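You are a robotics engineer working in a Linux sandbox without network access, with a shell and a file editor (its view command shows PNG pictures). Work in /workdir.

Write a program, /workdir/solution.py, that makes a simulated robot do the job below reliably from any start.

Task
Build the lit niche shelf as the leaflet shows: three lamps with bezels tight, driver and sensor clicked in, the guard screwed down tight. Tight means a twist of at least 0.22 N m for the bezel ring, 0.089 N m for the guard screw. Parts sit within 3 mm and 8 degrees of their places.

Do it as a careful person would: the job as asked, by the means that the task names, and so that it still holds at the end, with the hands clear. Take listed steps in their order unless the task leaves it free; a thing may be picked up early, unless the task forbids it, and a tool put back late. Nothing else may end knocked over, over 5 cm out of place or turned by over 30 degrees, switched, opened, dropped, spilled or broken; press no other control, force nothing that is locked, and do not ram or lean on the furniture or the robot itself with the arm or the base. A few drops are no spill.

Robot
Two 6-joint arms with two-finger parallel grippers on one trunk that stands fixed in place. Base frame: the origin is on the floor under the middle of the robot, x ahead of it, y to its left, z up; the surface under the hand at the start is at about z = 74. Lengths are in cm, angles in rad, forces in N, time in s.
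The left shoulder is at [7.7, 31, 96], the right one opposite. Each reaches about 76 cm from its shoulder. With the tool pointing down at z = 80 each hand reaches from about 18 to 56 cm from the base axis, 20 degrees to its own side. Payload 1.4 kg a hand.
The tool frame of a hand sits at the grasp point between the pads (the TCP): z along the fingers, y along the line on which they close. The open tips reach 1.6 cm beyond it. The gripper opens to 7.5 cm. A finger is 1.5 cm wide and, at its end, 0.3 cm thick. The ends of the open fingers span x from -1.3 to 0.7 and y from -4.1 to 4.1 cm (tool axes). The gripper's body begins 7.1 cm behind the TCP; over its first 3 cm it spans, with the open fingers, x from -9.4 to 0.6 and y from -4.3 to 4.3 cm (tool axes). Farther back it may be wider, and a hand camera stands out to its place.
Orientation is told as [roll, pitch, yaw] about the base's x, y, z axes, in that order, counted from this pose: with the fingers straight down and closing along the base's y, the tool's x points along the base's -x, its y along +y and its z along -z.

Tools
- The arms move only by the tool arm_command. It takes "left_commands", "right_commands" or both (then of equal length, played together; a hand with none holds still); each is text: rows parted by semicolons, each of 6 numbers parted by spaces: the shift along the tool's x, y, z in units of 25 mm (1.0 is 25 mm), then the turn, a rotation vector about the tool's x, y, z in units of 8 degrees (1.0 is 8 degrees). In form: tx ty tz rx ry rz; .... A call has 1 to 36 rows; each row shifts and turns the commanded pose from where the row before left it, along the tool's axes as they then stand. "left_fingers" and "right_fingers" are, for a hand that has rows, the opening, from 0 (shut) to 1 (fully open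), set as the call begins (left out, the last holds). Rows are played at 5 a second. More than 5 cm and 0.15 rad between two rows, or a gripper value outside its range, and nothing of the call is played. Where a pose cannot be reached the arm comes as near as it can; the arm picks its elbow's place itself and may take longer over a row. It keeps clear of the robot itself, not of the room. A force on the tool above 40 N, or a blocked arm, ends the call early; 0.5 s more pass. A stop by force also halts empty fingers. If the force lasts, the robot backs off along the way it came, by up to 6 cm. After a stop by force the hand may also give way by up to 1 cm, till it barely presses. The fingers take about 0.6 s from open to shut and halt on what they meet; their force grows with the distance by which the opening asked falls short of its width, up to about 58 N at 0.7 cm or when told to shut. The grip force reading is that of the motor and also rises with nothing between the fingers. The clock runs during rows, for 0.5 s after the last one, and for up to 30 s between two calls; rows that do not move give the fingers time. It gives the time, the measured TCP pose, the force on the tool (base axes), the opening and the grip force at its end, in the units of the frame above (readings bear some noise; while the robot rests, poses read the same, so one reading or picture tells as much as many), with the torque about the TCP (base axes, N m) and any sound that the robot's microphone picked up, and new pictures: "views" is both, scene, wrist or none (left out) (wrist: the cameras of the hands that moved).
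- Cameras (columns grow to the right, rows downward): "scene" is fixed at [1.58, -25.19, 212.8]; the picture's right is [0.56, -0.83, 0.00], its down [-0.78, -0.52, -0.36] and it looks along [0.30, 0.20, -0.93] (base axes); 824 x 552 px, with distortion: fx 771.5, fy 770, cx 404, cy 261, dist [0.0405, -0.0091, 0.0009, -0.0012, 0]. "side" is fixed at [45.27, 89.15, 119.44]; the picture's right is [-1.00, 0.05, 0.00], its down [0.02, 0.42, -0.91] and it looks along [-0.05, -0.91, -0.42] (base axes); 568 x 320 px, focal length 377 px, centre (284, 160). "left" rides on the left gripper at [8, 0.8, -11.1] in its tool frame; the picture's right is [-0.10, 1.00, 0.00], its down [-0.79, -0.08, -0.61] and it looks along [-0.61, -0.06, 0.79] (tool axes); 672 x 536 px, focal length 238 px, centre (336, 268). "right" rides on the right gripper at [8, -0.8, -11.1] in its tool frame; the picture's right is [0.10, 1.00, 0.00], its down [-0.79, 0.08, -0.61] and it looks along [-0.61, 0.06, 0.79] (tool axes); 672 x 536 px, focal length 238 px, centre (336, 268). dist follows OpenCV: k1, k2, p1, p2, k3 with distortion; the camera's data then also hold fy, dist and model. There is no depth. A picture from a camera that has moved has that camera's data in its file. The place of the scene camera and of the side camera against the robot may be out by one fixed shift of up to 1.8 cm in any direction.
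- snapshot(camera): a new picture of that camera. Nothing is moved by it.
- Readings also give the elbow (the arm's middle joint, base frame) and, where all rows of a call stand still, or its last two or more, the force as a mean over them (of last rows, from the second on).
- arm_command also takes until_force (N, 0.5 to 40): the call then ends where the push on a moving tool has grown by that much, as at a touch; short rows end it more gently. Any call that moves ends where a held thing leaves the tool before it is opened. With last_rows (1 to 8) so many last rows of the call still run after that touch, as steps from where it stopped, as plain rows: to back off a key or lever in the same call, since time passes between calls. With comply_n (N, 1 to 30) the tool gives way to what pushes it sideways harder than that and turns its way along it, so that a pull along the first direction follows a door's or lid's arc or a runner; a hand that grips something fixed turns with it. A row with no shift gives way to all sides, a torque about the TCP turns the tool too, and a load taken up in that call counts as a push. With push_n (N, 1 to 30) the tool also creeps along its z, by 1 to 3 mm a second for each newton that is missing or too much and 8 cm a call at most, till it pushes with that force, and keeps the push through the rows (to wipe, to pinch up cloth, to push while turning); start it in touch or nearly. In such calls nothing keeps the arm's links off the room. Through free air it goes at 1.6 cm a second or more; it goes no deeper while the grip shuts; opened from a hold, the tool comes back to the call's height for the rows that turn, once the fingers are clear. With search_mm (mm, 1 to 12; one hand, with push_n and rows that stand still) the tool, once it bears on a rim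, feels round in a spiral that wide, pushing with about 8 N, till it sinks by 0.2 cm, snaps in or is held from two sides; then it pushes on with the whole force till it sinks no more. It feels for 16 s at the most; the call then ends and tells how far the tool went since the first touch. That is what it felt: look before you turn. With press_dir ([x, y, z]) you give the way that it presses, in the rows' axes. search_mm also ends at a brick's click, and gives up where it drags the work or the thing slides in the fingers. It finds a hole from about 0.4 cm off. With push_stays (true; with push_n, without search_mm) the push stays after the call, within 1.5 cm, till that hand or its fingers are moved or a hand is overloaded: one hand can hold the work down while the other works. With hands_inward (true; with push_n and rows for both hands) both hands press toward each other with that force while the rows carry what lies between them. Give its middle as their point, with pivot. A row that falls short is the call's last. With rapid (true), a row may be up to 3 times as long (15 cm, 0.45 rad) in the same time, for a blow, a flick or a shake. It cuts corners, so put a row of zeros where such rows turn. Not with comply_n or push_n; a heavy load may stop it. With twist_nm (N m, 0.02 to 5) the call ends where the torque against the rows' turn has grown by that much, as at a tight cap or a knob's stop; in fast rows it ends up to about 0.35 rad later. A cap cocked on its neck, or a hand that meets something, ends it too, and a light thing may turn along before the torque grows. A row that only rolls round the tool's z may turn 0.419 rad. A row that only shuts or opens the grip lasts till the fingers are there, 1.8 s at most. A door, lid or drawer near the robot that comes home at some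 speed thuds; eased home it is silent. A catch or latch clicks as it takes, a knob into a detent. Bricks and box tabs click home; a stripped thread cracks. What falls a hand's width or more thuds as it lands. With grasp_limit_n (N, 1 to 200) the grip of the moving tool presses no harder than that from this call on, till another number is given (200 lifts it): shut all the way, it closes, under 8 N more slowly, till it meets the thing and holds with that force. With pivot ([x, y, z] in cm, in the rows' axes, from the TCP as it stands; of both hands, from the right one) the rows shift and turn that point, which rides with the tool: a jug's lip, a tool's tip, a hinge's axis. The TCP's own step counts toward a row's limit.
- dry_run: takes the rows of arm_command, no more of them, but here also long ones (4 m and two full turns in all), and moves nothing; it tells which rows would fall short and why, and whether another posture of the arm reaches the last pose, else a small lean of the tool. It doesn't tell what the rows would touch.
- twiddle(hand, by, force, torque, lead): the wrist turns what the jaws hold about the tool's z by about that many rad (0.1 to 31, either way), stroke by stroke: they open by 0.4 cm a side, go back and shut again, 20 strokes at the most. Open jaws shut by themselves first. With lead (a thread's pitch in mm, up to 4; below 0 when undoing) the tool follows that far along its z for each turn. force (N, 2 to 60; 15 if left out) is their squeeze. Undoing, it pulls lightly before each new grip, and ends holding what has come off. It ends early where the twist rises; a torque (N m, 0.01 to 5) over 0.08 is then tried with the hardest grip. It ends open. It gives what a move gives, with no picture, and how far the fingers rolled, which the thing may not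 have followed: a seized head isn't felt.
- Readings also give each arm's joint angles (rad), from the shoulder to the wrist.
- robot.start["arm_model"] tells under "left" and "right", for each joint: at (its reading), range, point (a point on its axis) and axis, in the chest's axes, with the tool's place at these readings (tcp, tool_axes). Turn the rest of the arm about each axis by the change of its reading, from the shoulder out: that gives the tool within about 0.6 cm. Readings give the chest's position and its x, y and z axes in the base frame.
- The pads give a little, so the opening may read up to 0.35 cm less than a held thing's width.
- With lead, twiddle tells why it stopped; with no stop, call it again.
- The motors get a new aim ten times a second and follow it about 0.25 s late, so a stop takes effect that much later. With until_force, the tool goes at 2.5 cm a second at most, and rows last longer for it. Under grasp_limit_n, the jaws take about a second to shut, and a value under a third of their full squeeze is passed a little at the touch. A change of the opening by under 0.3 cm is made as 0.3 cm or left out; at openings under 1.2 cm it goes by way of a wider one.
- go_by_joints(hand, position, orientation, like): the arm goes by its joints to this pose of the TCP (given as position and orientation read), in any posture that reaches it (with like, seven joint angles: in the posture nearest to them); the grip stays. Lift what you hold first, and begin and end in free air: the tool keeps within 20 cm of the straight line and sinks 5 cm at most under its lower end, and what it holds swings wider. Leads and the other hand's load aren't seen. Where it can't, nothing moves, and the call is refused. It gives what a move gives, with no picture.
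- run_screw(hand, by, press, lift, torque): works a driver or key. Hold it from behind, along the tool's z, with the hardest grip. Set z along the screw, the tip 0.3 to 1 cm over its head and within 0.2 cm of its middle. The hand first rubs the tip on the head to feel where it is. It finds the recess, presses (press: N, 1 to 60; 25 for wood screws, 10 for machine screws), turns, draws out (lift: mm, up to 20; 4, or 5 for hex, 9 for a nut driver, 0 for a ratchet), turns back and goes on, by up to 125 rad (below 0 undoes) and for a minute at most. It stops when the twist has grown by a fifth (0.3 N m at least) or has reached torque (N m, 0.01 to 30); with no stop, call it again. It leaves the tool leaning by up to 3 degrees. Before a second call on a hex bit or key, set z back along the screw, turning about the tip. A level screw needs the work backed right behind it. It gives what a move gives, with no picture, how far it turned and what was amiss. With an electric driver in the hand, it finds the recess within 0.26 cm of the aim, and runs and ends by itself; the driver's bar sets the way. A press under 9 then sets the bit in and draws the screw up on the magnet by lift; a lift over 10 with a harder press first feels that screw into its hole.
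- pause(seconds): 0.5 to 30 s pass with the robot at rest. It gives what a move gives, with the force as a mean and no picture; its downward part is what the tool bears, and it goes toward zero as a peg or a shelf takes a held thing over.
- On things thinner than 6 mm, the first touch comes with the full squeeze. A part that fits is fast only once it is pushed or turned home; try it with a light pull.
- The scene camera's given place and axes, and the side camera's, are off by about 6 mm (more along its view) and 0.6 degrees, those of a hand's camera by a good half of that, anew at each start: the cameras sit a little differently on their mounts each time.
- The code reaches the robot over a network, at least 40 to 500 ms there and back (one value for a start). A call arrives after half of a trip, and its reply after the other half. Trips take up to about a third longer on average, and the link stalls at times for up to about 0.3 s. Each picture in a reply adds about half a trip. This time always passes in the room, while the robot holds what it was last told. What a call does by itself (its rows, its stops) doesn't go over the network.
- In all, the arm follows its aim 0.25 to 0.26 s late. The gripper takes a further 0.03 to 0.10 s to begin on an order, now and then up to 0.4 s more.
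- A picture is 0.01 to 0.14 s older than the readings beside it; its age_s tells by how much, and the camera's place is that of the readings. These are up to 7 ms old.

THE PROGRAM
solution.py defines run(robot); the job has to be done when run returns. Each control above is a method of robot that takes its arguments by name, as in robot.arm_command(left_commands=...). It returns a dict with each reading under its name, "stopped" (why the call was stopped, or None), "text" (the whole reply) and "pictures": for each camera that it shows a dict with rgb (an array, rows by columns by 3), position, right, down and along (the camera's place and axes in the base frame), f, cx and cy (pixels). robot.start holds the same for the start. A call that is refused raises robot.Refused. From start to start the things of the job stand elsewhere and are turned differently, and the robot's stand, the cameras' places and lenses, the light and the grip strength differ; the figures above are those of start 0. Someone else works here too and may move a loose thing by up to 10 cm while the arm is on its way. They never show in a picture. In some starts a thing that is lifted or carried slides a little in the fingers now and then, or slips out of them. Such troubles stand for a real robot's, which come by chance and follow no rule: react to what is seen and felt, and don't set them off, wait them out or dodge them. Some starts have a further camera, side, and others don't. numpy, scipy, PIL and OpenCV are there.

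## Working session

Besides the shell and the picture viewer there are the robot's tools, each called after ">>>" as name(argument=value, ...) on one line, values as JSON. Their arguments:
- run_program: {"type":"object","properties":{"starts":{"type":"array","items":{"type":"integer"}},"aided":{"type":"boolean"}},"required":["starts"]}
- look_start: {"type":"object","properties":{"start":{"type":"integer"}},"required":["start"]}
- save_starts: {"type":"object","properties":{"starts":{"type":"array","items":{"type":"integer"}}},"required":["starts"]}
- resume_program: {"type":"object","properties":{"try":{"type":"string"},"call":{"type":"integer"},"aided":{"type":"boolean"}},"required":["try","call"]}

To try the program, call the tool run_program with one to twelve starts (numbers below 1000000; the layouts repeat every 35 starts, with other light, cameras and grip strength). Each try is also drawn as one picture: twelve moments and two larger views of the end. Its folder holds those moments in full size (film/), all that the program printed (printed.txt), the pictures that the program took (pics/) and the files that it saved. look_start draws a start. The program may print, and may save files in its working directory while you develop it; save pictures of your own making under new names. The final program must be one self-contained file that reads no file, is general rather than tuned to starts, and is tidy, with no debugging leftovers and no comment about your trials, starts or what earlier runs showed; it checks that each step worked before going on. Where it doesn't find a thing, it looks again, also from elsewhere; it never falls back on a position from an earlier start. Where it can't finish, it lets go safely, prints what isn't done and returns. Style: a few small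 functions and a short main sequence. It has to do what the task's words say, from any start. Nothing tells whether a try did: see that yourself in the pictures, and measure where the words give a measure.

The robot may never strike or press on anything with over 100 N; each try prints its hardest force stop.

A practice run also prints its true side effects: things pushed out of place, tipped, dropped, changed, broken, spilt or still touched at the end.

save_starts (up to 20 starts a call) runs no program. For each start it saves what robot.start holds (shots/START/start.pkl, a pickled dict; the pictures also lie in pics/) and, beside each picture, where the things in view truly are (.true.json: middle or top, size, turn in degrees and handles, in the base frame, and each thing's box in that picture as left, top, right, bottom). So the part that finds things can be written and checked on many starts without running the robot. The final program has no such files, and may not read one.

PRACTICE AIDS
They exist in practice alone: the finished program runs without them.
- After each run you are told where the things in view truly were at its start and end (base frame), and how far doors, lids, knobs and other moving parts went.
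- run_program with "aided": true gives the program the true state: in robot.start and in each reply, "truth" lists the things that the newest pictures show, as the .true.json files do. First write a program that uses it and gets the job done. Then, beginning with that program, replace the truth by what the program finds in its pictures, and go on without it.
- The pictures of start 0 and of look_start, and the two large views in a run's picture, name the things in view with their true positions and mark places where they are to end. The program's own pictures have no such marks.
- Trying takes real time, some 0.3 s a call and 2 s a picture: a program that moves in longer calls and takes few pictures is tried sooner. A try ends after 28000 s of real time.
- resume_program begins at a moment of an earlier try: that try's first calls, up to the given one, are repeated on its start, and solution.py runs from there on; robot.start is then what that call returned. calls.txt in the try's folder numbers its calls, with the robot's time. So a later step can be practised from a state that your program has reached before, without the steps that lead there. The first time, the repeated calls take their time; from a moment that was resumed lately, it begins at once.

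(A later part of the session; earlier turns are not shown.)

```bash
cd /workdir && cat src/a_geom.py src/b_vision.py
```

```text
from copy import copy
from dataclasses import dataclass, field

import cv2
import numpy as np
from scipy.linalg import block_diag
from scipy.spatial.transform import Rotation

TABLE = 74.0
X, Y, Z = np.eye(3)
PI = np.pi


class Trouble(Exception):
    """A step did not work out."""


class Stopped(Trouble):
    """A move ended early."""


# ---------------------------------------------------------------- poses (4 x 4, cm and rad)

def move(x=0.0, y=0.0, z=0.0):
    T = np.eye(4)
    T[:3, 3] = x, y, z
    return T


def turn(vector):
    T = np.eye(4)
    T[:3, :3] = cv2.Rodrigues(np.array(vector, float))[0]
    return T


def spin(axis, angle):
    """The turn about an axis for an angle, or the turns for an array of them."""
    K, a = np.pad(np.cross(np.eye(3), axis), (0, 1)), np.asarray(angle)[..., None, None]
    return np.eye(4) + np.sin(a) * K + (1 - np.cos(a)) * (K @ K)


def inv(T):
    out = np.eye(4)
    out[:3, :3] = T[:3, :3].T
    out[:3, 3] = -T[:3, 3] @ T[:3, :3]
    return out


def step_of(T):
    """Shift and rotation vector of a pose."""
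    return np.r_[T[:3, 3], Rotation.from_matrix(T[:3, :3]).as_rotvec()]


def pose_of(step):
    return move(*step[:3]) @ turn(step[3:])


def carry(T, points):
    return np.asarray(points) @ T[:3, :3].T + T[:3, 3]


def carry_all(poses, points):
    return points @ np.swapaxes(poses[..., :3, :3], -1, -2) + poses[..., None, :3, 3]


def between(A, B, t):
    return A @ pose_of(t * step_of(inv(A) @ B))


def raised(T, height):
    return move(z=height) @ T


def swung(T, vector):
    """The pose, turned where it stands by a rotation vector in the base's axes."""
    return move(*T[:3, 3]) @ turn(vector) @ move(*-T[:3, 3]) @ T


def norm(v):
    return np.linalg.norm(v, axis=-1)


def yaw_of(T):
    return np.arctan2(T[1, 0], T[0, 0])


def tilt_of(T):
    return np.arccos(np.clip(T[..., 2, 2], -1, 1))


def wrap(angle):
    return (angle + PI) % (2 * PI) - PI


def span(reach, step):
    n = round(reach / step)
    return np.arange(-n, n + 1) * step


def shifted(T, xs, ys, zs=(0.0,)):
    """The pose, shifted over a grid in the base's axes."""
    grid = np.stack(np.meshgrid(xs, ys, zs), -1).reshape(-1, 3)
    poses = np.tile(T, (len(grid), 1, 1))
    poses[:, :3, 3] += grid
    return poses


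def gap(T, half, points):
    """How far these points lie, seen from above, outside a rectangle round the pose."""
    c, s = np.cos(yaw_of(T)), np.sin(yaw_of(T))
    return norm(np.maximum(abs((points[..., :2] - T[:2, 3]) @ [[c, -s], [s, c]]) - half, 0))


def hand_at(point, yaw, tilt=0.0):
    """The tool at this point, fingers down, turned by `yaw` and then tilted so that its camera sinks."""
    return move(*point) @ turn(yaw * Z) @ turn(-tilt * Y) @ DOWN


# ---------------------------------------------------------------- the arms' kinematics

DOWN = np.diag([-1.0, 1.0, -1.0, 1.0])
SIDES = {"left": 1, "right": -1}
LOW = np.array([-2.58, -1.536, 0.30, -1.536, 0.035, -2.059])
HIGH = np.array([2.58, 2.059, 3.054, 1.536, 3.107, 2.059])
UPPER_ARM, FOREARM, WRIST, HAND = 26.4, np.array([24.5, 0, 6.0]), 7.4, np.array([4.4, 0, 16.63])
# The robot keeps these balls round a hand (middle, radius) out of these boxes round its body (middle, half sides).
HAND_BALLS = np.array([[8.4, 0, -11.3, 2], [-4.1, 0, -6.5, 7.2], [-2.2, 0, -1.7, 5]])
BODY_BOXES = np.array([[[1, 0, 72.3], [15, 44.5, 12.3]], [[6.1, 30, 98.7], [5.1, 3.7, 7.8]], [[-5.4, 0, 100], [8.6, 19, 30]]])


def links(q, sign):
    """The frames of the six joints, then that of the tool."""
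    q = np.moveaxis(q, -1, 0)
    out = [move(6, 30 * sign, 96) @ spin(Z, -sign * q[0])]
    out.append(out[-1] @ move(2) @ spin(Y, q[1]))
    out.append(out[-1] @ move(z=UPPER_ARM) @ spin(Y, q[2] - PI / 2))
    out.append(out[-1] @ move(*FOREARM) @ spin(Y, q[3] - PI / 2))
    out.append(out[-1] @ move(z=-WRIST) @ spin(X, sign * (q[4] - PI / 2)))
    out.append(out[-1] @ spin(Z, sign * q[5]))
    return out + [out[-1] @ DOWN @ move(*HAND)]


def forward(q, sign):
    return links(q, sign)[-1]


def inverse(T, sign):
    """Joint angles for a pose or a stack of poses; the elbow's angle is negative where it is too far."""
    wrist = T[..., :3, 3] - T[..., :3, :3] @ HAND - [6, 30 * sign, 96]
    swing = np.arctan2(wrist[..., 1], wrist[..., 0])
    R = T[..., :3, :3] * [-1, 1, -1]
    c, s = np.cos(swing)[..., None], np.sin(swing)[..., None]
    ahead, across = c * R[..., 0, :] + s * R[..., 1, :], c * R[..., 1, :] - s * R[..., 0, :]
    pitch = np.arctan2(ahead[..., 2], R[..., 2, 2])
    lean = -np.arcsin(np.clip(across[..., 2], -1, 1))
    roll = np.arctan2(across[..., 0], across[..., 1])
    x = norm(wrist[..., :2]) - 2 + WRIST * np.sin(pitch)
    z = wrist[..., 2] + WRIST * np.cos(pitch)
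    a, b = UPPER_ARM, norm(FOREARM)
    cosine = (x * x + z * z - a * a - b * b) / (2 * a * b)
    bend = np.arccos(np.clip(cosine, -1, 1))
    shoulder = np.arctan2(x, z) - np.arctan2(b * np.sin(bend), a + b * np.cos(bend))
    elbow = np.where(cosine > 1, -cosine, bend + np.arctan2(FOREARM[2], FOREARM[0]))
    return np.stack([-sign * swing, shoulder, elbow, pitch - shoulder - elbow + PI, PI / 2 + sign * lean,
                     sign * roll], -1)


def jacobian(q, sign):
    """How the tool shifts (m) and turns for each joint, in the base's axes."""
    *joints, tool = links(q, sign)
    axes = [-sign * Z, Y, Y, Y, sign * X, sign * Z]
    axes = np.array([F[:3, :3] @ a for F, a in zip(joints, axes)])
    return np.r_[np.cross(axes, [(tool - F)[:3, 3] / 100 for F in joints]).T, axes.T]


def body_clearance(poses):
    balls = carry_all(poses, HAND_BALLS[:, :3])
    balls[..., 1] = abs(balls[..., 1])
    outside = np.maximum(abs(balls[..., None, :] - BODY_BOXES[:, 0]) - BODY_BOXES[:, 1], 0)
    return (norm(outside).min(-1) - HAND_BALLS[:, 3]).min(-1)


# ---------------------------------------------------------------- pictures and edge models

class View:
    """A picture with the pose of its camera and a mask of what the gripper leaves free."""

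    def __init__(self, picture, pose=None):
        self.rgb = picture["rgb"]
        self.image = cv2.GaussianBlur(self.rgb.astype(np.float32), (0, 0), 0.6)
        self.free = np.ones(self.rgb.shape[:2], np.float32)
        self.focal = np.array([picture["f"], picture.get("fy", picture["f"])])
        self.centre = np.array([picture["cx"], picture["cy"]]) - 0.5
        self.dist = picture.get("dist")
        if pose is None:
            pose = move(*picture["position"])
            axes = np.array([picture["right"], picture["down"], picture["along"]]).T
            pose[:3, :3] = Rotation.from_matrix(axes).as_matrix()
        self.pose = pose

    @property
    def eye(self):
        return self.pose[:3, 3]

    def project(self, points):
        local = (points - self.eye) @ self.pose[:3, :3]
        u = local[..., :2] / np.maximum(local[..., 2:], 0.01)
        if self.dist is not None:
            k1, k2, p1, p2, k3 = self.dist
            x, y = u[..., 0], u[..., 1]
            r = x * x + y * y
            g = 1 + r * (k1 + r * (k2 + r * k3))
            u = np.stack([x * g + 2 * p1 * x * y + p2 * (r + 2 * x * x),
                          y * g + p1 * (r + 2 * y * y) + 2 * p2 * x * y], -1)
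        return u * self.focal + self.centre

    def hide(self, points, margin=2):
        """Mask the outline of these points."""
        hull = cv2.convexHull(np.clip(self.project(points), -3000, 3000).round().astype(np.int32))
        cv2.fillConvexPoly(self.free, hull, 0)
        cv2.polylines(self.free, [hull], True, 0, 2 * margin + 1)


def sample(image, pixels):
    """The image at these places; zero outside it."""
    flat = np.asarray(pixels, np.float32).reshape(-1, 2)
    padded = np.r_[flat, np.zeros((-len(flat) % 512, 2), np.float32)].reshape(-1, 512, 2)
    out = cv2.remap(image, padded, None, cv2.INTER_LINEAR).reshape((-1,) + image.shape[2:])
    return out[:len(flat)].reshape(pixels.shape[:-1] + image.shape[2:])


# An edge model has a row for each point: place, direction along the edge, direction across it,
# and the mix of red, green and blue that rises in that direction.
LIGHTER = np.array([0.6, 0.4, 0.0])
BLUER = np.array([0.0, 0.0, 1.0])
PALER = np.array([-1.15, 0.75, 0.75])


def arc(centre, radius, rises, n=32, start=0.0, end=2 * PI):
    a = start + (np.arange(n) + 0.5) / n * (end - start)
    out = np.c_[np.cos(a), np.sin(a), 0 * a]
    return np.c_[centre + radius * out, np.cross(Z, out), out, np.tile(rises, (n, 1))]


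def line(a, b, across, rises, step=0.5):
    a, b = np.array(a, float), np.array(b, float)
    n = max(1, round(norm(b - a) / step))
    t = (np.arange(n)[:, None] + 0.5) / n
    return np.c_[a + t * (b - a), np.tile(np.r_[(b - a) / norm(b - a), across, rises], (n, 1))]


def rectangle(centre, x, y, rises, step=0.5, corner=0.15):
    c = np.array(centre, float)
    sides = [line(c + s * x * X - (y - corner) * Y, c + s * x * X + (y - corner) * Y, s * X, rises, step) for s in (-1, 1)]
    sides += [line(c + s * y * Y - (x - corner) * X, c + s * y * Y + (x - corner) * X, s * Y, rises, step) for s in (-1, 1)]
    return np.vstack(sides)


def drum(eye, radius, top, bottom, rises, n=36):
    """The outline of a cylinder about z, seen from `eye`."""
    facing = np.arctan2(eye[1], eye[0])
    half = np.arccos(min(1, radius / (norm(eye[:2]) + 1e-9)))
    rows = []
    for z, seen in ((top, eye[2] > top), (bottom, eye[2] < bottom)):
        a, b = (half, 2 * PI - half) if seen else (-half, half)
        rows.append(arc(z * Z, radius, rises, round(n * (b - a) / 2 / PI), facing + a, facing + b))
    if half > 0.5:
        for a in (facing - half, facing + half):
            out = np.array([np.cos(a), np.sin(a), 0])
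            rows.append(line(radius * out + top * Z, radius * out + bottom * Z, out, rises, 2 * PI * radius / n))
    return np.vstack(rows)


def placed(T, edges):
    return np.c_[carry(T, edges[:, :3]), edges[:, 3:6] @ T[:3, :3].T, edges[:, 6:9] @ T[:3, :3].T, edges[:, 9:]]


def unhidden(edges, eye, T, half, radius, height=3.0):
    """The edge points that a prism with its top at `T` leaves in sight."""
    points = carry(inv(T), edges[:, :3])
    ways = carry(inv(T), eye) - points
    rays = points + np.geomspace(0.1, 5, 20)[:, None, None] * ways / norm(ways)[:, None]
    return edges[~((gap(move(), half, rays) < radius) & (abs(rays[..., 2] + height / 2) < height / 2)).any(0)]


def draw_edges(view, edges, poses):
    """Pixel, direction along and direction across for each edge point, at one pose or a stack of poses."""
    R = np.swapaxes(poses[..., :3, :3], -1, -2)
    points = carry_all(poses, edges[:, :3])
    u = view.project(points)
    along = view.project(points + 0.01 * edges[:, 3:6] @ R) - u
    along /= norm(along)[..., None] + 1e-12
    across = along[..., ::-1] * [1, -1]
    outward = view.project(points + 0.01 * edges[:, 6:9] @ R) - u
    return u, along, across * np.sign((across * outward).sum(-1, keepdims=True))


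def find_edges(view, edges, T, reach):
    """For each edge point the best matching edge within reach: its pixel, its normal and a weight."""
    u, along, across = draw_edges(view, edges, T)
    s = np.arange(-reach - 1, reach + 1.01, 0.5)
    strip = u[:, None] + s[:, None] * across[:, None]
    colours = sum(sample(view.image, strip + k * along[:, None]) for k in (-1, 0, 1)) / 3
    level = (colours * edges[:, None, 9:]).sum(-1)
    rise = level[:, 2:] - level[:, :-2]
    before, at, after, s = rise[:, :-2], rise[:, 1:-1], rise[:, 2:], s[2:-2]
    peaks = at * (at >= before) * (at >= after) * (sample(view.free, strip[:, 2:-2]) > 0.9)
    best = np.arange(len(u)), np.argmax(peaks * np.exp(-0.5 * (s / reach) ** 2), 1)
    offset = s[best[1]] + 0.25 * (before - after)[best] / np.minimum((before - 2 * at + after)[best], -1e-6)
    seen = (sample(view.free, u) > 0.9) & (sample(view.free, u + 3 * across) + sample(view.free, u - 3 * across) > 0.9)
    weight = np.minimum(peaks[best] / 15, 1) * (peaks[best] > 2.5) * seen
    return u + np.where(weight > 0, offset, 0)[:, None] * across, across, weight, seen


class Fit:
    """The pose at which a model's edges follow those of the pictures, and how well they do.

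    `model` gives the edges for a place of the eye in its own frame. The pose is held to `guess` within `spread`
    (shifts and turns along `axes`, else along the guess's own axes). Light areas may glare by a part of a pixel,
    and the model's size may be off by the share `scale`.
    """

    def __init__(self, views, model, guess, spread, reaches=(5, 3, 2, 2), start=None, axes=None, scale=1e-4):
        T, flaws, turned = (guess if start is None else start), np.zeros(2), np.eye(8)
        if axes is not None:
            turned[:6, :6] = np.kron(np.eye(2), axes[:3, :3].T @ guess[:3, :3])
        prior = turned.T @ np.diag(1 / np.r_[spread, 0.15, scale] ** 2) @ turned
        for reach in reaches:
            self.edges = [model(carry(inv(T), view.eye)) for view in views]
            matches = [find_edges(view, edges, T, reach) for view, edges in zip(views, self.edges)]
            weight, seen = (np.concatenate([match[k] for match in matches]) for k in (2, 3))
            for k in range(3):
                rows = np.vstack([self.misses(*each, T) for each in zip(views, self.edges, matches)])
                J, miss = rows[:, :8], rows[:, 8] - rows[:, 6:8] @ flaws
                w = weight / (1 + (miss / max(0.45, reach / (1.5 + 1.5 * k))) ** 2) ** 2 / 0.5 ** 2
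                back = np.r_[step_of(inv(T) @ guess), -flaws]
                change = np.linalg.solve(J.T @ (J * w[:, None]) + prior, J.T @ (w * miss) + prior @ back)
                T, flaws = T @ pose_of(change[:6]), flaws + change[6:]
        self.pose = T
        self.agrees = (weight > 0) & (abs(miss) < 0.8)
        self.count = int(self.agrees.sum())
        self.share = self.count / max(seen.sum(), 1)
        self.score = (weight * np.exp(-(miss / 0.8) ** 2)).sum()

    @staticmethod
    def misses(view, edges, match, T):
        """For each edge point: how its miss depends on the pose, the glare and the size; then the miss."""
        found, across = match[:2]
        points = carry(T, edges[:, :3])
        u = view.project(points)
        slope = np.stack([((view.project(points + 1e-3 * a) - u) * across).sum(1) * 1e3 for a in T[:3, :3].T], 1)
        return np.c_[slope, np.cross(edges[:, :3], slope), np.sign(edges[:, 9:].sum(1)), (slope * edges[:, :3]).sum(1),
                     ((found - u) * across).sum(1)]


def edge_scores(view, edges, poses, blur=1.5):
    """How well the picture's edges follow the model at each of these poses."""
    u, _, across = draw_edges(view, edges, poses)
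    image = cv2.GaussianBlur(view.image, (0, 0), blur)
    ahead, behind = u + blur * across, u - blur * across
    rise = ((sample(image, ahead) - sample(image, behind)) * edges[:, 9:]).sum(-1)
    free = np.minimum(sample(view.free, ahead), sample(view.free, behind)) > 0.9
    return (np.tanh(rise / 20) * free).sum(-1)
```

```bash
cd /workdir && cat src/c_models.py src/d_arm.py
```

```text
# ---------------------------------------------------------------- shapes of the gripper and the shelf

CAMERA = {"left": pose_of([8.04, 0.785, -11.13, -0.496, -0.548, 1.601]),
          "right": pose_of([8.04, -0.785, -11.13, -0.533, -0.484, 1.415])}
FINGER_INSIDE = np.array([[0.45, 0.02, 1.55], [-0.55, 0.02, 1.51], [-0.87, 0.02, 1.27], [-1.11, 0.02, 0.92],
                          [-1.61, 0.03, 0.33], [-2.13, 0.04, -0.24], [-2.9, 0.09, -1.08], [-3.66, 0.15, -1.89],
                          [-4.43, 0.2, -2.74]])
FINGER_OUTSIDE = np.array([[0.52, 0.3, 1.34], [0.52, 0.43, 0.69], [0.53, 0.55, 0.0], [0.55, 0.69, -0.81],
                           [0.55, 0.83, -1.39], [0.58, 1.04, -1.93], [0.59, 1.43, -2.86], [0.58, 1.93, -4.04],
                           [0.55, 2.24, -4.71], [0.47, 2.5, -5.41]])
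FINGER_ROOT = np.array([[0.5, 2.6, -7.0], [0.5, 0.3, -7.0], [-7.0, 0.3, -5.5]])


def on_finger(points, width, sign):
    return (np.asarray(points) + width / 2 * Y) * [1, sign, 1]


def hand_points(width):
    """Points on the fingers, the gripper's body and its camera."""
    sides = ((1.55, -0.55, 0.3), (1.0, -1.05, 0.4), (0.2, -1.7, 0.55), (-1.1, -2.9, 0.8), (-2.8, -4.4, 1.4), (-5.5, -7, 2.5))
    finger = [p for z, x, y in sides for p in ([0.53, y, z], [x, 0.25, z], [0.53, 0, z])]
    body = [[x, y, -7.1] for x in (-9.4, -4.4, 0.6) for y in (-4.3, 0, 4.3)]
    camera = [[x, y, z] for x, z in ((10.8, -12.1), (9.1, -10.2), (6.6, -10.2)) for y in (-2.2, 0, 2.2)]
    return np.vstack([on_finger(finger, width, 1), on_finger(finger, width, -1), body, camera])


def finger_edges(width):
    rows = []
    for sign in (-1, 1):
        for outline, across in ((FINGER_INSIDE, -Y), (FINGER_OUTSIDE, Y)):
            p = on_finger(outline, width, sign)
            rows += [line(a, b, sign * across, LIGHTER, 0.2) for a, b in zip(p, p[1:])]
        rows.append(line(*on_finger([[0.51, 0.05, 1.55], [0.51, 0.25, 1.55]], width, sign), X + Z, LIGHTER, 0.07))
    return np.vstack(rows)


LAMPS = [np.array([x, -4.2, 0]) for x in (-9.6, 0, 9.6)]
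KEY = np.array([0, 3.7, 0])
POCKET = np.array([-3.2, 4.8, 0])
SCREW_HOLES = [POCKET + 7.3 * s * X for s in (-1, 1)]
SENSOR_HOLE = np.array([10.8, 4.8, 0])
SHELF_TOP = TABLE + 2.8


def shelf_edges():
    rows = [arc(c, 2.635, LIGHTER) for c in LAMPS] + [arc(c + KEY, 0.315, LIGHTER, 8) for c in LAMPS]
    rows += [arc(c, 0.21, LIGHTER, 8) for c in SCREW_HOLES] + [arc(SENSOR_HOLE, 0.81, LIGHTER, 16)]
    rows += [rectangle(POCKET, 5.535, 1.84, LIGHTER), rectangle([0, 0, 0], 15, 8.5, BLUER - 0.7 * X, 1.0, 0.5)]
    for s in (-1, 1):
        h = 0.155 * s
        rows += [line([a, 1.5 + h, 0], [b, 1.5 + h, 0], s * Y, -BLUER) for a, b in ((-9.2, -0.5), (0.5, 9.1))]
        rows += [line([x + h, a, 0], [x + h, b, 0], s * X, -BLUER, 0.3) for x, a, b in
                 ((-9.6, 0.1, 1.2), (0, 0.1, 1.2), (0, 1.8, 2.8), (9.6, 0.1, 1.2), (10.8, 1.8, 3.7))]
    return np.vstack(rows)


SHELF_EDGES = shelf_edges()


# ---------------------------------------------------------------- shapes of the parts; each has its top at z = 0

def housing_edges(eye):
    tab = [line([0.6 * s, 3.0, -1], [0.6 * s, 4.1, -1], s * X, -PALER, 0.14) for s in (-1, 1)]
    tab.append(line([-0.45, 4.2, -1], [0.45, 4.2, -1], Y, -PALER, 0.14))
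    flange = arc([0, 0, -1], 2.88, -PALER, 48, PI / 2 + 0.25, 2.5 * PI - 0.25)
    return np.vstack([arc([0, 0, 0], 2.115, LIGHTER, 44), unhidden(np.vstack([flange] + tab), eye, move(), 0, 2.6)])


def module_edges(eye):
    marks = [rectangle([1.412 * s, 0, 0.01], 0.3, 0.11, LIGHTER, 0.12, 0.05) for s in (-1, 1)]
    return np.vstack([arc([0, 0, 0], 2.092, -PALER, 44), arc([0, 0, 0.03], 0.875, BLUER, 24)] + marks)


def diffuser_edges(eye):
    return arc([0, 0, 0], 2.41, -PALER, 64)


def bezel_edges(eye):
    facing = np.arctan2(eye[1], eye[0])
    return np.vstack([drum(eye, 2.815, 0, -2.28, LIGHTER, 60), arc([0, 0, 0], 2.03, -LIGHTER, 16, facing - 1, facing + 1)])


def sensor_edges(eye):
    stem = unhidden(drum(eye, 0.76, -1.0, -2.2, -PALER, 24), eye, move(), 0, 1.15, 1.0)
    if eye[2] > 0:
        face = np.vstack([arc([0, 0, -0.06], 1.07, -PALER, 28), arc([0, 0, 0.02], 0.375, -BLUER + X, 20)])
        return face if eye[2] > 0.6 * norm(eye) else np.r_[face, stem]
    flange = unhidden(arc([0, 0, -1.0], 1.05, -PALER, 28), eye, move(z=-1.0), 0, 0.85, 1.2)
    return np.r_[flange, arc([0, 0, -2.2], 0.76, -LIGHTER, 24)]


def driver_edges(eye):
    return np.vstack([rectangle([0, 0, 0], 5.545, 1.82, -PALER), rectangle([3.73, 0, 0], 0.8, 0.4, BLUER, 0.15, 0.08)])


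def guard_edges(eye):
    top = rectangle([0, 0, 0], 5.85, 2.12, -PALER)
    top = top[abs(top[:, 1]) > 1.1]
    wall = ((eye - top[:, :3]) * top[:, 6:9]).sum(1) > 2
    foot = placed(move(z=-1.3), top[wall])
    top[wall, 9:], foot[:, 9:] = -LIGHTER, LIGHTER
    rows = [top, foot]
    for s in (-1, 1):
        rows += [line([x + 0.12 * s, -1.1, 0], [x + 0.12 * s, 1.1, 0], s * X, LIGHTER, 0.7) for x in span(4, 0.8)]
        rows += [line([x - 0.05, 1.3 * s, 0], [x + 0.05, 1.3 * s, 0], s * Y, LIGHTER) for x in span(4, 0.8)]
        tab = [line([6.1 * s, y, -1.15], [8.1 * s, y, -1.15], y / 0.95 * Y, -PALER, 0.3) for y in (-0.95, 0.95)]
        tab.append(line([8.2 * s, -0.8, -1.15], [8.2 * s, 0.8, -1.15], s * X, -PALER, 0.25))
        rows.append(unhidden(np.vstack(tab), eye, move(), (5.85, 2.15), 0.1))
    return np.vstack(rows)


# Colours as lightness and blueness over the table's wood, then how far each may be off.
BLACK, METAL, GREY = (-1.0, 0.33, 0.45, 0.17), (0.0, 0.31, 0.45, 0.12), (-0.25, 0.37, 0.25, 0.12)
WHITE, CREAM, YELLOW = (0.36, 0.3, 0.22, 0.12), (0.36, 0.15, 0.16, 0.07), (0.2, -0.85, 0.3, 0.6)
SENSOR_TOP = (0.3, 0.4, 0.35, 0.3)
TABLE_WOOD, SHADED, ORANGE = (-0.05, 0.0, 0.22, 0.12), (-0.4, 0.02, 0.6, 0.17), (-0.15, -0.22, 0.4, 0.14)


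@dataclass(eq=False)
class Kind:
    """A kind of part. Seen from above it is a rectangle of half sides `half`, grown by `radius`."""
    name: str
    radius: float
    height: float
    looks: list             # colours, each with the distances from the rectangle between which it shows
    edges: object
    width: float            # between the pads
    depth: float            # how far the fingers reach down its sides
    seats: list = ()        # where its top belongs on the shelf
    entry: float = 0.0      # how far over its seat it meets the rim of its hole
    short: float = 0.0      # how far over its seat it stays till it is pressed or turned home
    ways: int = 0           # in how many turns it fits; 0 for all
    half: tuple = (0, 0)
    handles: tuple = ((0, 0),)
    weight: float = 0.0
    leans: float = 0.0      # how far it may lean where it lies
    lying: float = 0.0      # its tilt when it lies on its side, if it is apt to
    profile: tuple = ()     # radius and depth of rings round it, unless it is as wide all the way down

    def outline(self):
        a = np.arange(16) * PI / 8 + 0.01
        out = np.c_[np.cos(a), np.sin(a)]
        rings = self.profile or ((self.radius, 0), (self.radius, self.height))
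        return np.vstack([np.c_[r * out + np.sign(out) * self.half, 0 * a - depth] for r, depth in rings])

    def resting(self, R, point):
        """The pose in which it rests on a point when it is turned like this."""
        middle = carry(R, -self.height / 2 * Z)
        return move(*point - np.r_[middle[:2], carry(R, self.outline())[:, 2].min()]) @ R

    def on_side(self, n, tilt=None):
        return [turn(a * Z) @ turn((self.lying if tilt is None else tilt) * Y) for a in np.arange(n) * 2 * PI / n]


def over(points, height):
    return [move(*point + height * Z) for point in points]


SHELF = Kind("shelf", 0.5, 2.8, [(ORANGE, 0, 0.3)], lambda eye: SHELF_EDGES, 4.68, 1.0,
             ways=1, half=(14.5, 8), handles=((0.1, 0.7),), weight=8.0)
HOUSING = Kind("lamp housing", 2.9, 2.6, [(BLACK, 0, 1.4), (METAL, 2.2, 2.6)], housing_edges, 4.86, 0.5,
               over(LAMPS, 1.2), 1.4, ways=1, leans=0.35)
MODULE = Kind("light module", 2.1, 2.4, [(YELLOW, 0, 0.6), (WHITE, 1.2, 1.8)], module_edges, 4.1, 0.75,
              over(LAMPS, 2.1), 1.5, ways=2, leans=0.8)
DIFFUSER = Kind("diffuser", 2.45, 1.2, [(CREAM, 0, 2.2)], diffuser_edges, 4.76, 0.8, over(LAMPS, 2.4), 0.9,
                leans=0.3)
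BEZEL = Kind("bezel ring", 2.85, 2.3, [(BLACK, 2.0, 2.7), (SHADED, 3.6, 4.2)], bezel_edges, 5.62, 1.2,
             over(LAMPS, 2.7), 2.0, 0.45, leans=0.3)
SENSOR = Kind("touch sensor", 1.1, 2.2, [(SENSOR_TOP, 0, 0.9), (SHADED, 1.6, 2.1), (SHADED, 1.6, 2.1)], sensor_edges,
              2.1, 0.55, over([SENSOR_HOLE], 1.0), 1.2, 0.25, leans=0.3, lying=1.45,
              profile=((1.1, 0), (1.1, 1.0), (0.76, 2.2)))
DRIVER = Kind("plug-in driver", 0.3, 3.2, [(WHITE, 0, 0.2)], driver_edges, 3.55, 0.8, over([POCKET], 1.0), 2.2, 0.25,
              ways=1, half=(5.2, 1.5), handles=((2.0, 0), (0, 0)))
GUARD = Kind("driver guard", 0.3, 1.3, [(GREY, 0, 0.2)], guard_edges, 4.25, 0.95, over([POCKET], 1.3), 1.0,
             ways=2, half=(5.55, 1.85), handles=((0, 0), (3, 0), (-3, 0)))
SCREW = Kind("guard screw", 0.4, 1.75, [], None, 0.8, 0.33, over(SCREW_HOLES, 0.67), 1.25, 1.0, lying=1.39,
             profile=((0.2, 0), (0.4, 0.14), (0.4, 0.52), (0.2, 0.52), (0.2, 1.6), (0.1, 1.75)))
PARTS = [HOUSING, MODULE, DIFFUSER, BEZEL, SENSOR, DRIVER, GUARD, SCREW]


@dataclass(eq=False)
class Part:
    kind: Kind
    pose: np.ndarray
    sightings: list = field(default_factory=list)   # lines of sight through its top, as pairs of points

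    @property
    def middle(self):
        return carry(self.pose, -self.kind.height / 2 * Z)

    def distance(self, points):
        """How far these points lie outside it, seen from above."""
        centre = move(*self.middle) @ turn(yaw_of(self.pose) * Z)
        return np.maximum(gap(centre, self.kind.half, points) - self.kind.radius, 0)


# ---------------------------------------------------------------- one arm

OPEN = 7.5
CLEAR = 81.3
STIFFNESS = np.array([80.0, 80.0, 80.0, 10.0, 10.0, 10.0])
BACKLASH = np.array([1.7, 0, 0, 0, 0, 0.5]) / 1000
RUN_IN = np.outer([4, 4, 3.2, 2.4, 1.8, 1.3, 0.9, 0.6, 0.3, 0], [-6, -10, -12, 10, -8, -6]) / 1000
# An arm's errors: the zeros of its six joints, then a shift and a tilt of the whole arm.
USUAL_ERRORS = np.array([0, 0.005, 0, 0, 0, 0, 0, 0, 0.3, 0, -0.012])
ERROR_SPREAD = np.array([0.012, 0.009, 0.009, 0.05, 0.035, 0.05, 3, 3, 3, 0.006, 0.006])


class Arm:
    """An arm with soft joints. `q` are its joints as read, `aim` as commanded, `pose` is where the tool truly is."""

    def __init__(self, robot, side):
        self.robot, self.side, self.sign = robot, side, SIDES[side]
        self.shoulder = np.array([6.0, 30 * self.sign])
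        self.mount = CAMERA[side]
        self.set_errors(USUAL_ERRORS)
        self.q, self.play, self.bias = None, np.zeros(6), np.zeros(6)
        self.load = None        # what it holds, as a part whose pose is in the tool's frame
        self.weight = 0.0
        self.parked = self.clicked = False
        self.read(robot.start)
        self.aim = self.q

    def set_errors(self, errors):
        middle = move(42, 20 * self.sign, 82)
        self.offset, self.frame = errors[:6], middle @ pose_of(np.r_[errors[6:], 0]) @ inv(middle)

    def first_doubt(self):
        """The covariance of its errors, which leave the tool within a centimetre or so in front of the robot."""
        sure = np.diag(1 / ERROR_SPREAD ** 2)
        for x, y in ((30, 10), (48, 10), (48, 35), (30, 45)):
            J = 100 * jacobian(inverse(hand_at([x, y * self.sign, 82], 0), self.sign), self.sign)[:3]
            J = np.c_[J, np.eye(3), np.cross([X, Y], [x - 42, (y - 20) * self.sign, 0]).T]
            sure += J.T @ J / 0.7 ** 2
        return np.linalg.inv(sure)

    def read(self, reply):
        tool = move(*reply[self.side + "_position"])
        tool[:3, :3] = Rotation.from_euler("xyz", reply[self.side + "_orientation"]).as_matrix()
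        q = inverse(tool @ DOWN, self.sign)
        if self.q is not None:
            self.play = np.clip(self.play + self.q - q, -BACKLASH, BACKLASH)
        self.q, self.reply = q, reply
        self.width, self.squeeze = reply[self.side + "_width"], reply[self.side + "_grasp_force"]

    def slack(self, q):
        """What the true joint angles have over the readings: zero errors and sag."""
        s, e, w, r = np.moveaxis(q[..., 1:5], -1, 0)
        reach = UPPER_ARM * np.sin(s) - FOREARM[0] * np.sin(-s - e) - FOREARM[2] * np.cos(s + e)
        return self.offset + np.stack([0 * s, 0.00026 * (reach - 33), 0 * s, 0.011 * np.sin(s + e + w),
                                       0.0107 * np.cos(r), 0 * s], -1)

    @property
    def joints(self):
        return self.q + self.slack(self.q) + self.play

    @property
    def pose(self):
        return self.frame @ forward(self.joints, self.sign)

    def margins(self, poses):
        """The angle that each joint has left at these poses, then the hand's room from the body (dm)."""
        q = inverse(inv(self.frame) @ poses, self.sign)
        both = np.array([q - self.slack(q), inverse(poses, self.sign)])
        room = (body_clearance(forward(both[0], self.sign)) - 0.7) / 10
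        return np.concatenate([np.minimum(both - LOW, HIGH - both).min(0), room[..., None]], -1)

    def within_reach(self, T, margin=0.13):
        """The pose, shifted as far as is needed to leave elbow and wrist this angle and to clear the body."""
        back = np.r_[self.shoulder - T[:2, 3], 0] / norm(self.shoulder - T[:2, 3])
        while self.margins(T)[2:4].min() < margin and norm(self.shoulder - T[:2, 3]) > 20:
            T = move(*0.2 * back) @ T
        while self.margins(T)[6] < margin and T[0, 3] < 36:
            T = move(0.2, 0, 0.1) @ T
        return T

    def aim_at(self, T, push=0.0):
        """The joint command that brings the tool to a pose, where it then pushes down with this many N."""
        T = self.within_reach(move(*self.bias[:3]) @ swung(T, self.bias[3:]), 0.02)
        true = inverse(inv(self.frame) @ T, self.sign)
        bend = jacobian(true, self.sign)[2] * (self.weight - push) / STIFFNESS
        return np.clip(true - self.slack(true) + bend, LOW + 0.005, HIGH - 0.005)

    def send(self, aims, width=None, rest=0, **options):
        """Command these joint angles one after the other."""
        rows = []
        for aim in aims:
            n = int(abs(aim - self.aim).max() / 0.25) + 1
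            while True:
                poses = [forward(q, self.sign) for q in np.linspace(self.aim, aim, n + 1)]
                steps = np.array([step_of(inv(a) @ b) for a, b in zip(poses, poses[1:])])
                excess = max(norm(steps[:, :3]).max() / 4, norm(steps[:, 3:]).max() / 0.14)
                if excess <= 1:
                    break
                n = int(n * excess) + 1
            rows += list(steps)
            self.aim = aim
        self.run_rows(rows + [np.zeros(6)] * rest, width, **options)

    def run_rows(self, rows, width=None, **options):
        self.parked = False
        if width is not None:
            options[self.side + "_fingers"] = float(np.clip(width / OPEN, 0, 1))
        rows = [" ".join(f"{v:.6f}" for v in row / np.repeat([2.5, np.radians(8)], 3)) for row in rows]
        for first in range(0, len(rows), 36):
            self.read(self.robot.arm_command(**{self.side + "_commands": ";".join(rows[first:first + 36])}, **options))
            trace("send", self)
            self.clicked |= "snap" in self.reply["text"] or "click" in self.reply["text"]
            if self.reply["stopped"] or "out of reach" in self.reply["text"]:
                self.aim = self.q
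                raise Stopped(f"the {self.side} arm was stopped: {self.reply['stopped'] or 'out of reach'}")

    def straight(self, goal, step=2.0, **options):
        here = self.pose
        whole = step_of(inv(here) @ goal)
        n = int(max(norm(whole[:3]) / step, norm(whole[3:]) / 0.1)) + 1
        self.send([self.aim_at(between(here, goal, t)) for t in np.arange(1, n + 1) / n], **options)

    def aloft(self, T):
        """The pose, raised till the hand and its load clear all that stands on the table."""
        points = hand_points(self.width)
        if self.load:
            points = np.r_[points, carry(self.load.pose, self.load.kind.outline())]
        return self.within_reach(raised(T, max(0, CLEAR - carry(T, points)[:, 2].min())))

    def travel(self, goal, **options):
        """Go up, across and down."""
        here = self.pose
        whole = step_of(inv(here) @ goal)
        if norm(whole[3:]) < 0.1 and norm((goal - here)[:2, 3]) < 2.5 and goal[2, 3] > here[2, 3] - 1:
            return self.straight(goal, **options)
        ends = [inverse(self.aloft(T), self.sign) for T in (here, goal)]
        path = [self.aloft(forward(q, self.sign)) for q in np.linspace(*ends, int(abs(ends[1] - ends[0]).max() / 0.11) + 2)]
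        path = [path[0]] * int(path[0][2, 3] > here[2, 3] + 1) + path + [path[-1]] * int(path[-1][2, 3] > goal[2, 3] + 1)
        self.bias = self.bias / 2
        self.send([self.aim_at(T) for T in path + [goal]], **options)

    def lower(self, goal, last=0.0):
        """Come down on a pose, the last cm in a straight line; gives the tool's miss.

        All joints run in the same way each time, so that their friction always holds them back alike.
        """
        top, here = raised(goal, last), self.pose
        path = [self.aim_at(raised(here, top[2, 3] + 1 - here[2, 3]))] * int(here[2, 3] < top[2, 3] - 0.3)
        path += list(np.clip(self.aim_at(top) + RUN_IN, LOW + 0.005, HIGH - 0.005))
        path += [self.aim_at(raised(goal, z)) for z in np.linspace(last, 0, int(np.ceil(last / 0.3)) + 1)[1:]]
        self.send(path, rest=1)
        pose = self.pose
        return np.r_[(pose - goal)[:3, 3], goal[:3, :3] @ step_of(inv(goal) @ pose)[3:]]

    def rehearse(self, goal, within=0.07, tries=3):
        """Come down in free air, to learn by how much the tool misses."""
        for k in range(tries):
            miss = self.lower(goal)
            trace("rehearse", miss * [10, 10, 10, 57, 57, 57])
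            good = norm(miss[:3] * [1, 1, 0.4]) < within
            self.bias = self.bias - np.clip(miss, -1, 1) * np.repeat([0.85, 0.6], 3) / (1 + 0.7 * k + good)
            if good:
                break

    def press(self, force, at=None, rest=1, **options):
        self.send([self.aim_at(self.pose if at is None else at, force)], rest=rest, **options)

    def open(self, width):
        self.send([], width=width, rest=2)

    def shut(self, force):
        """Close the fingers gently, then squeeze with this many N."""
        self.send([], width=0, rest=4, grasp_limit_n=min(force, 12))
        for more in (0, 3, -3, 150):
            if self.squeeze > min(0.8 * force, 40) or self.width < 0.3:
                break
            self.send([], width=0, rest=2, grasp_limit_n=force + more)

    def jump(self, goal):
        """Go to a pose by the joints, which also makes the commanded pose known again after a stop."""
        self.bias = np.zeros(6)
        aim = self.aim_at(goal)
        told = forward(aim, self.sign)
        angles = Rotation.from_matrix((told @ DOWN)[:3, :3]).as_euler("xyz")
        try:
            self.read(self.robot.go_by_joints(hand=self.side, position=told[:3, 3].tolist(), orientation=angles.tolist()))
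        except self.robot.Refused as refusal:
            raise Stopped(f"the {self.side} arm could not go by its joints") from refusal
        self.aim = self.q if self.reply["stopped"] else aim

    def park(self):
        """Go out of the scene camera's way."""
        if not self.parked:
            goal = hand_at([22, 50 * self.sign, 92], 0.8 * self.sign)
            if self.pose[2, 3] < 90:
                self.travel(raised(goal, -1))
            self.jump(goal)
            self.parked = True

    def viewpoint(self, point, swing=0.0, height=6.0):
        """A pose from which the hand's camera sees this point well."""
        way = point[:2] - self.shoulder
        tilt = np.clip((norm(way) - 40) / 36, 0, 0.65)
        return self.within_reach(hand_at(point + height * Z, np.arctan2(way[1], way[0]) + swing, tilt), 0.2)

    def look(self):
        self.send([], rest=1, views="wrist")
        view = View(self.reply["pictures"][self.side], self.pose @ self.mount)
        for sign in (-1, 1):
            for part in (np.r_[FINGER_INSIDE[:6], FINGER_OUTSIDE[:5]],
                         np.r_[FINGER_INSIDE[4:], FINGER_OUTSIDE[4:], FINGER_ROOT]):
                view.hide(carry(self.pose, on_finger(part, self.width, sign)))
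        view.hide(carry(self.pose, [[x, y, -6.2] for x in (0.3, -40) for y in (-7, 7)] + [[6, y, -14] for y in (-7, 7)]))
        return view

    def outline(self):
        """Sets of points whose hulls cover the arm."""
        frames, cube = links(self.joints, self.sign), shifted(move(), *[(-4.5, 4.5)] * 3)[:, :3, 3]
        limbs = [np.r_[frames[a][:3, 3] + cube, frames[b][:3, 3] + cube] for a, b in ((0, 2), (2, 3), (3, 5))]
        return limbs + [carry(self.pose, [[x, y, z] for x, z in ((1, 2), (-10, -6), (11, -10), (0, -18)) for y in (-5.5, 5.5)])]

    def calibrate_camera(self, picture):
        """Find how the camera sits on the hand, from the outline of the fingers."""
        view, edges = View(picture, CAMERA[self.side]), finger_edges(self.width)
        poses = shifted(move(), span(0.9, 0.1), span(0.9, 0.1), span(0.6, 0.3))
        start = poses[np.argmax(edge_scores(view, edges[::2], poses))]
        fit = Fit([view], lambda eye: edges, move(), [0.3] * 3 + [0.005] * 3, (5, 3, 2, 2, 2), start)
        trace("camera", self.side, fit.share, step_of(fit.pose))
        if fit.share > 0.75:
            self.mount = inv(fit.pose) @ CAMERA[self.side]
        return fit.share > 0.75
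```

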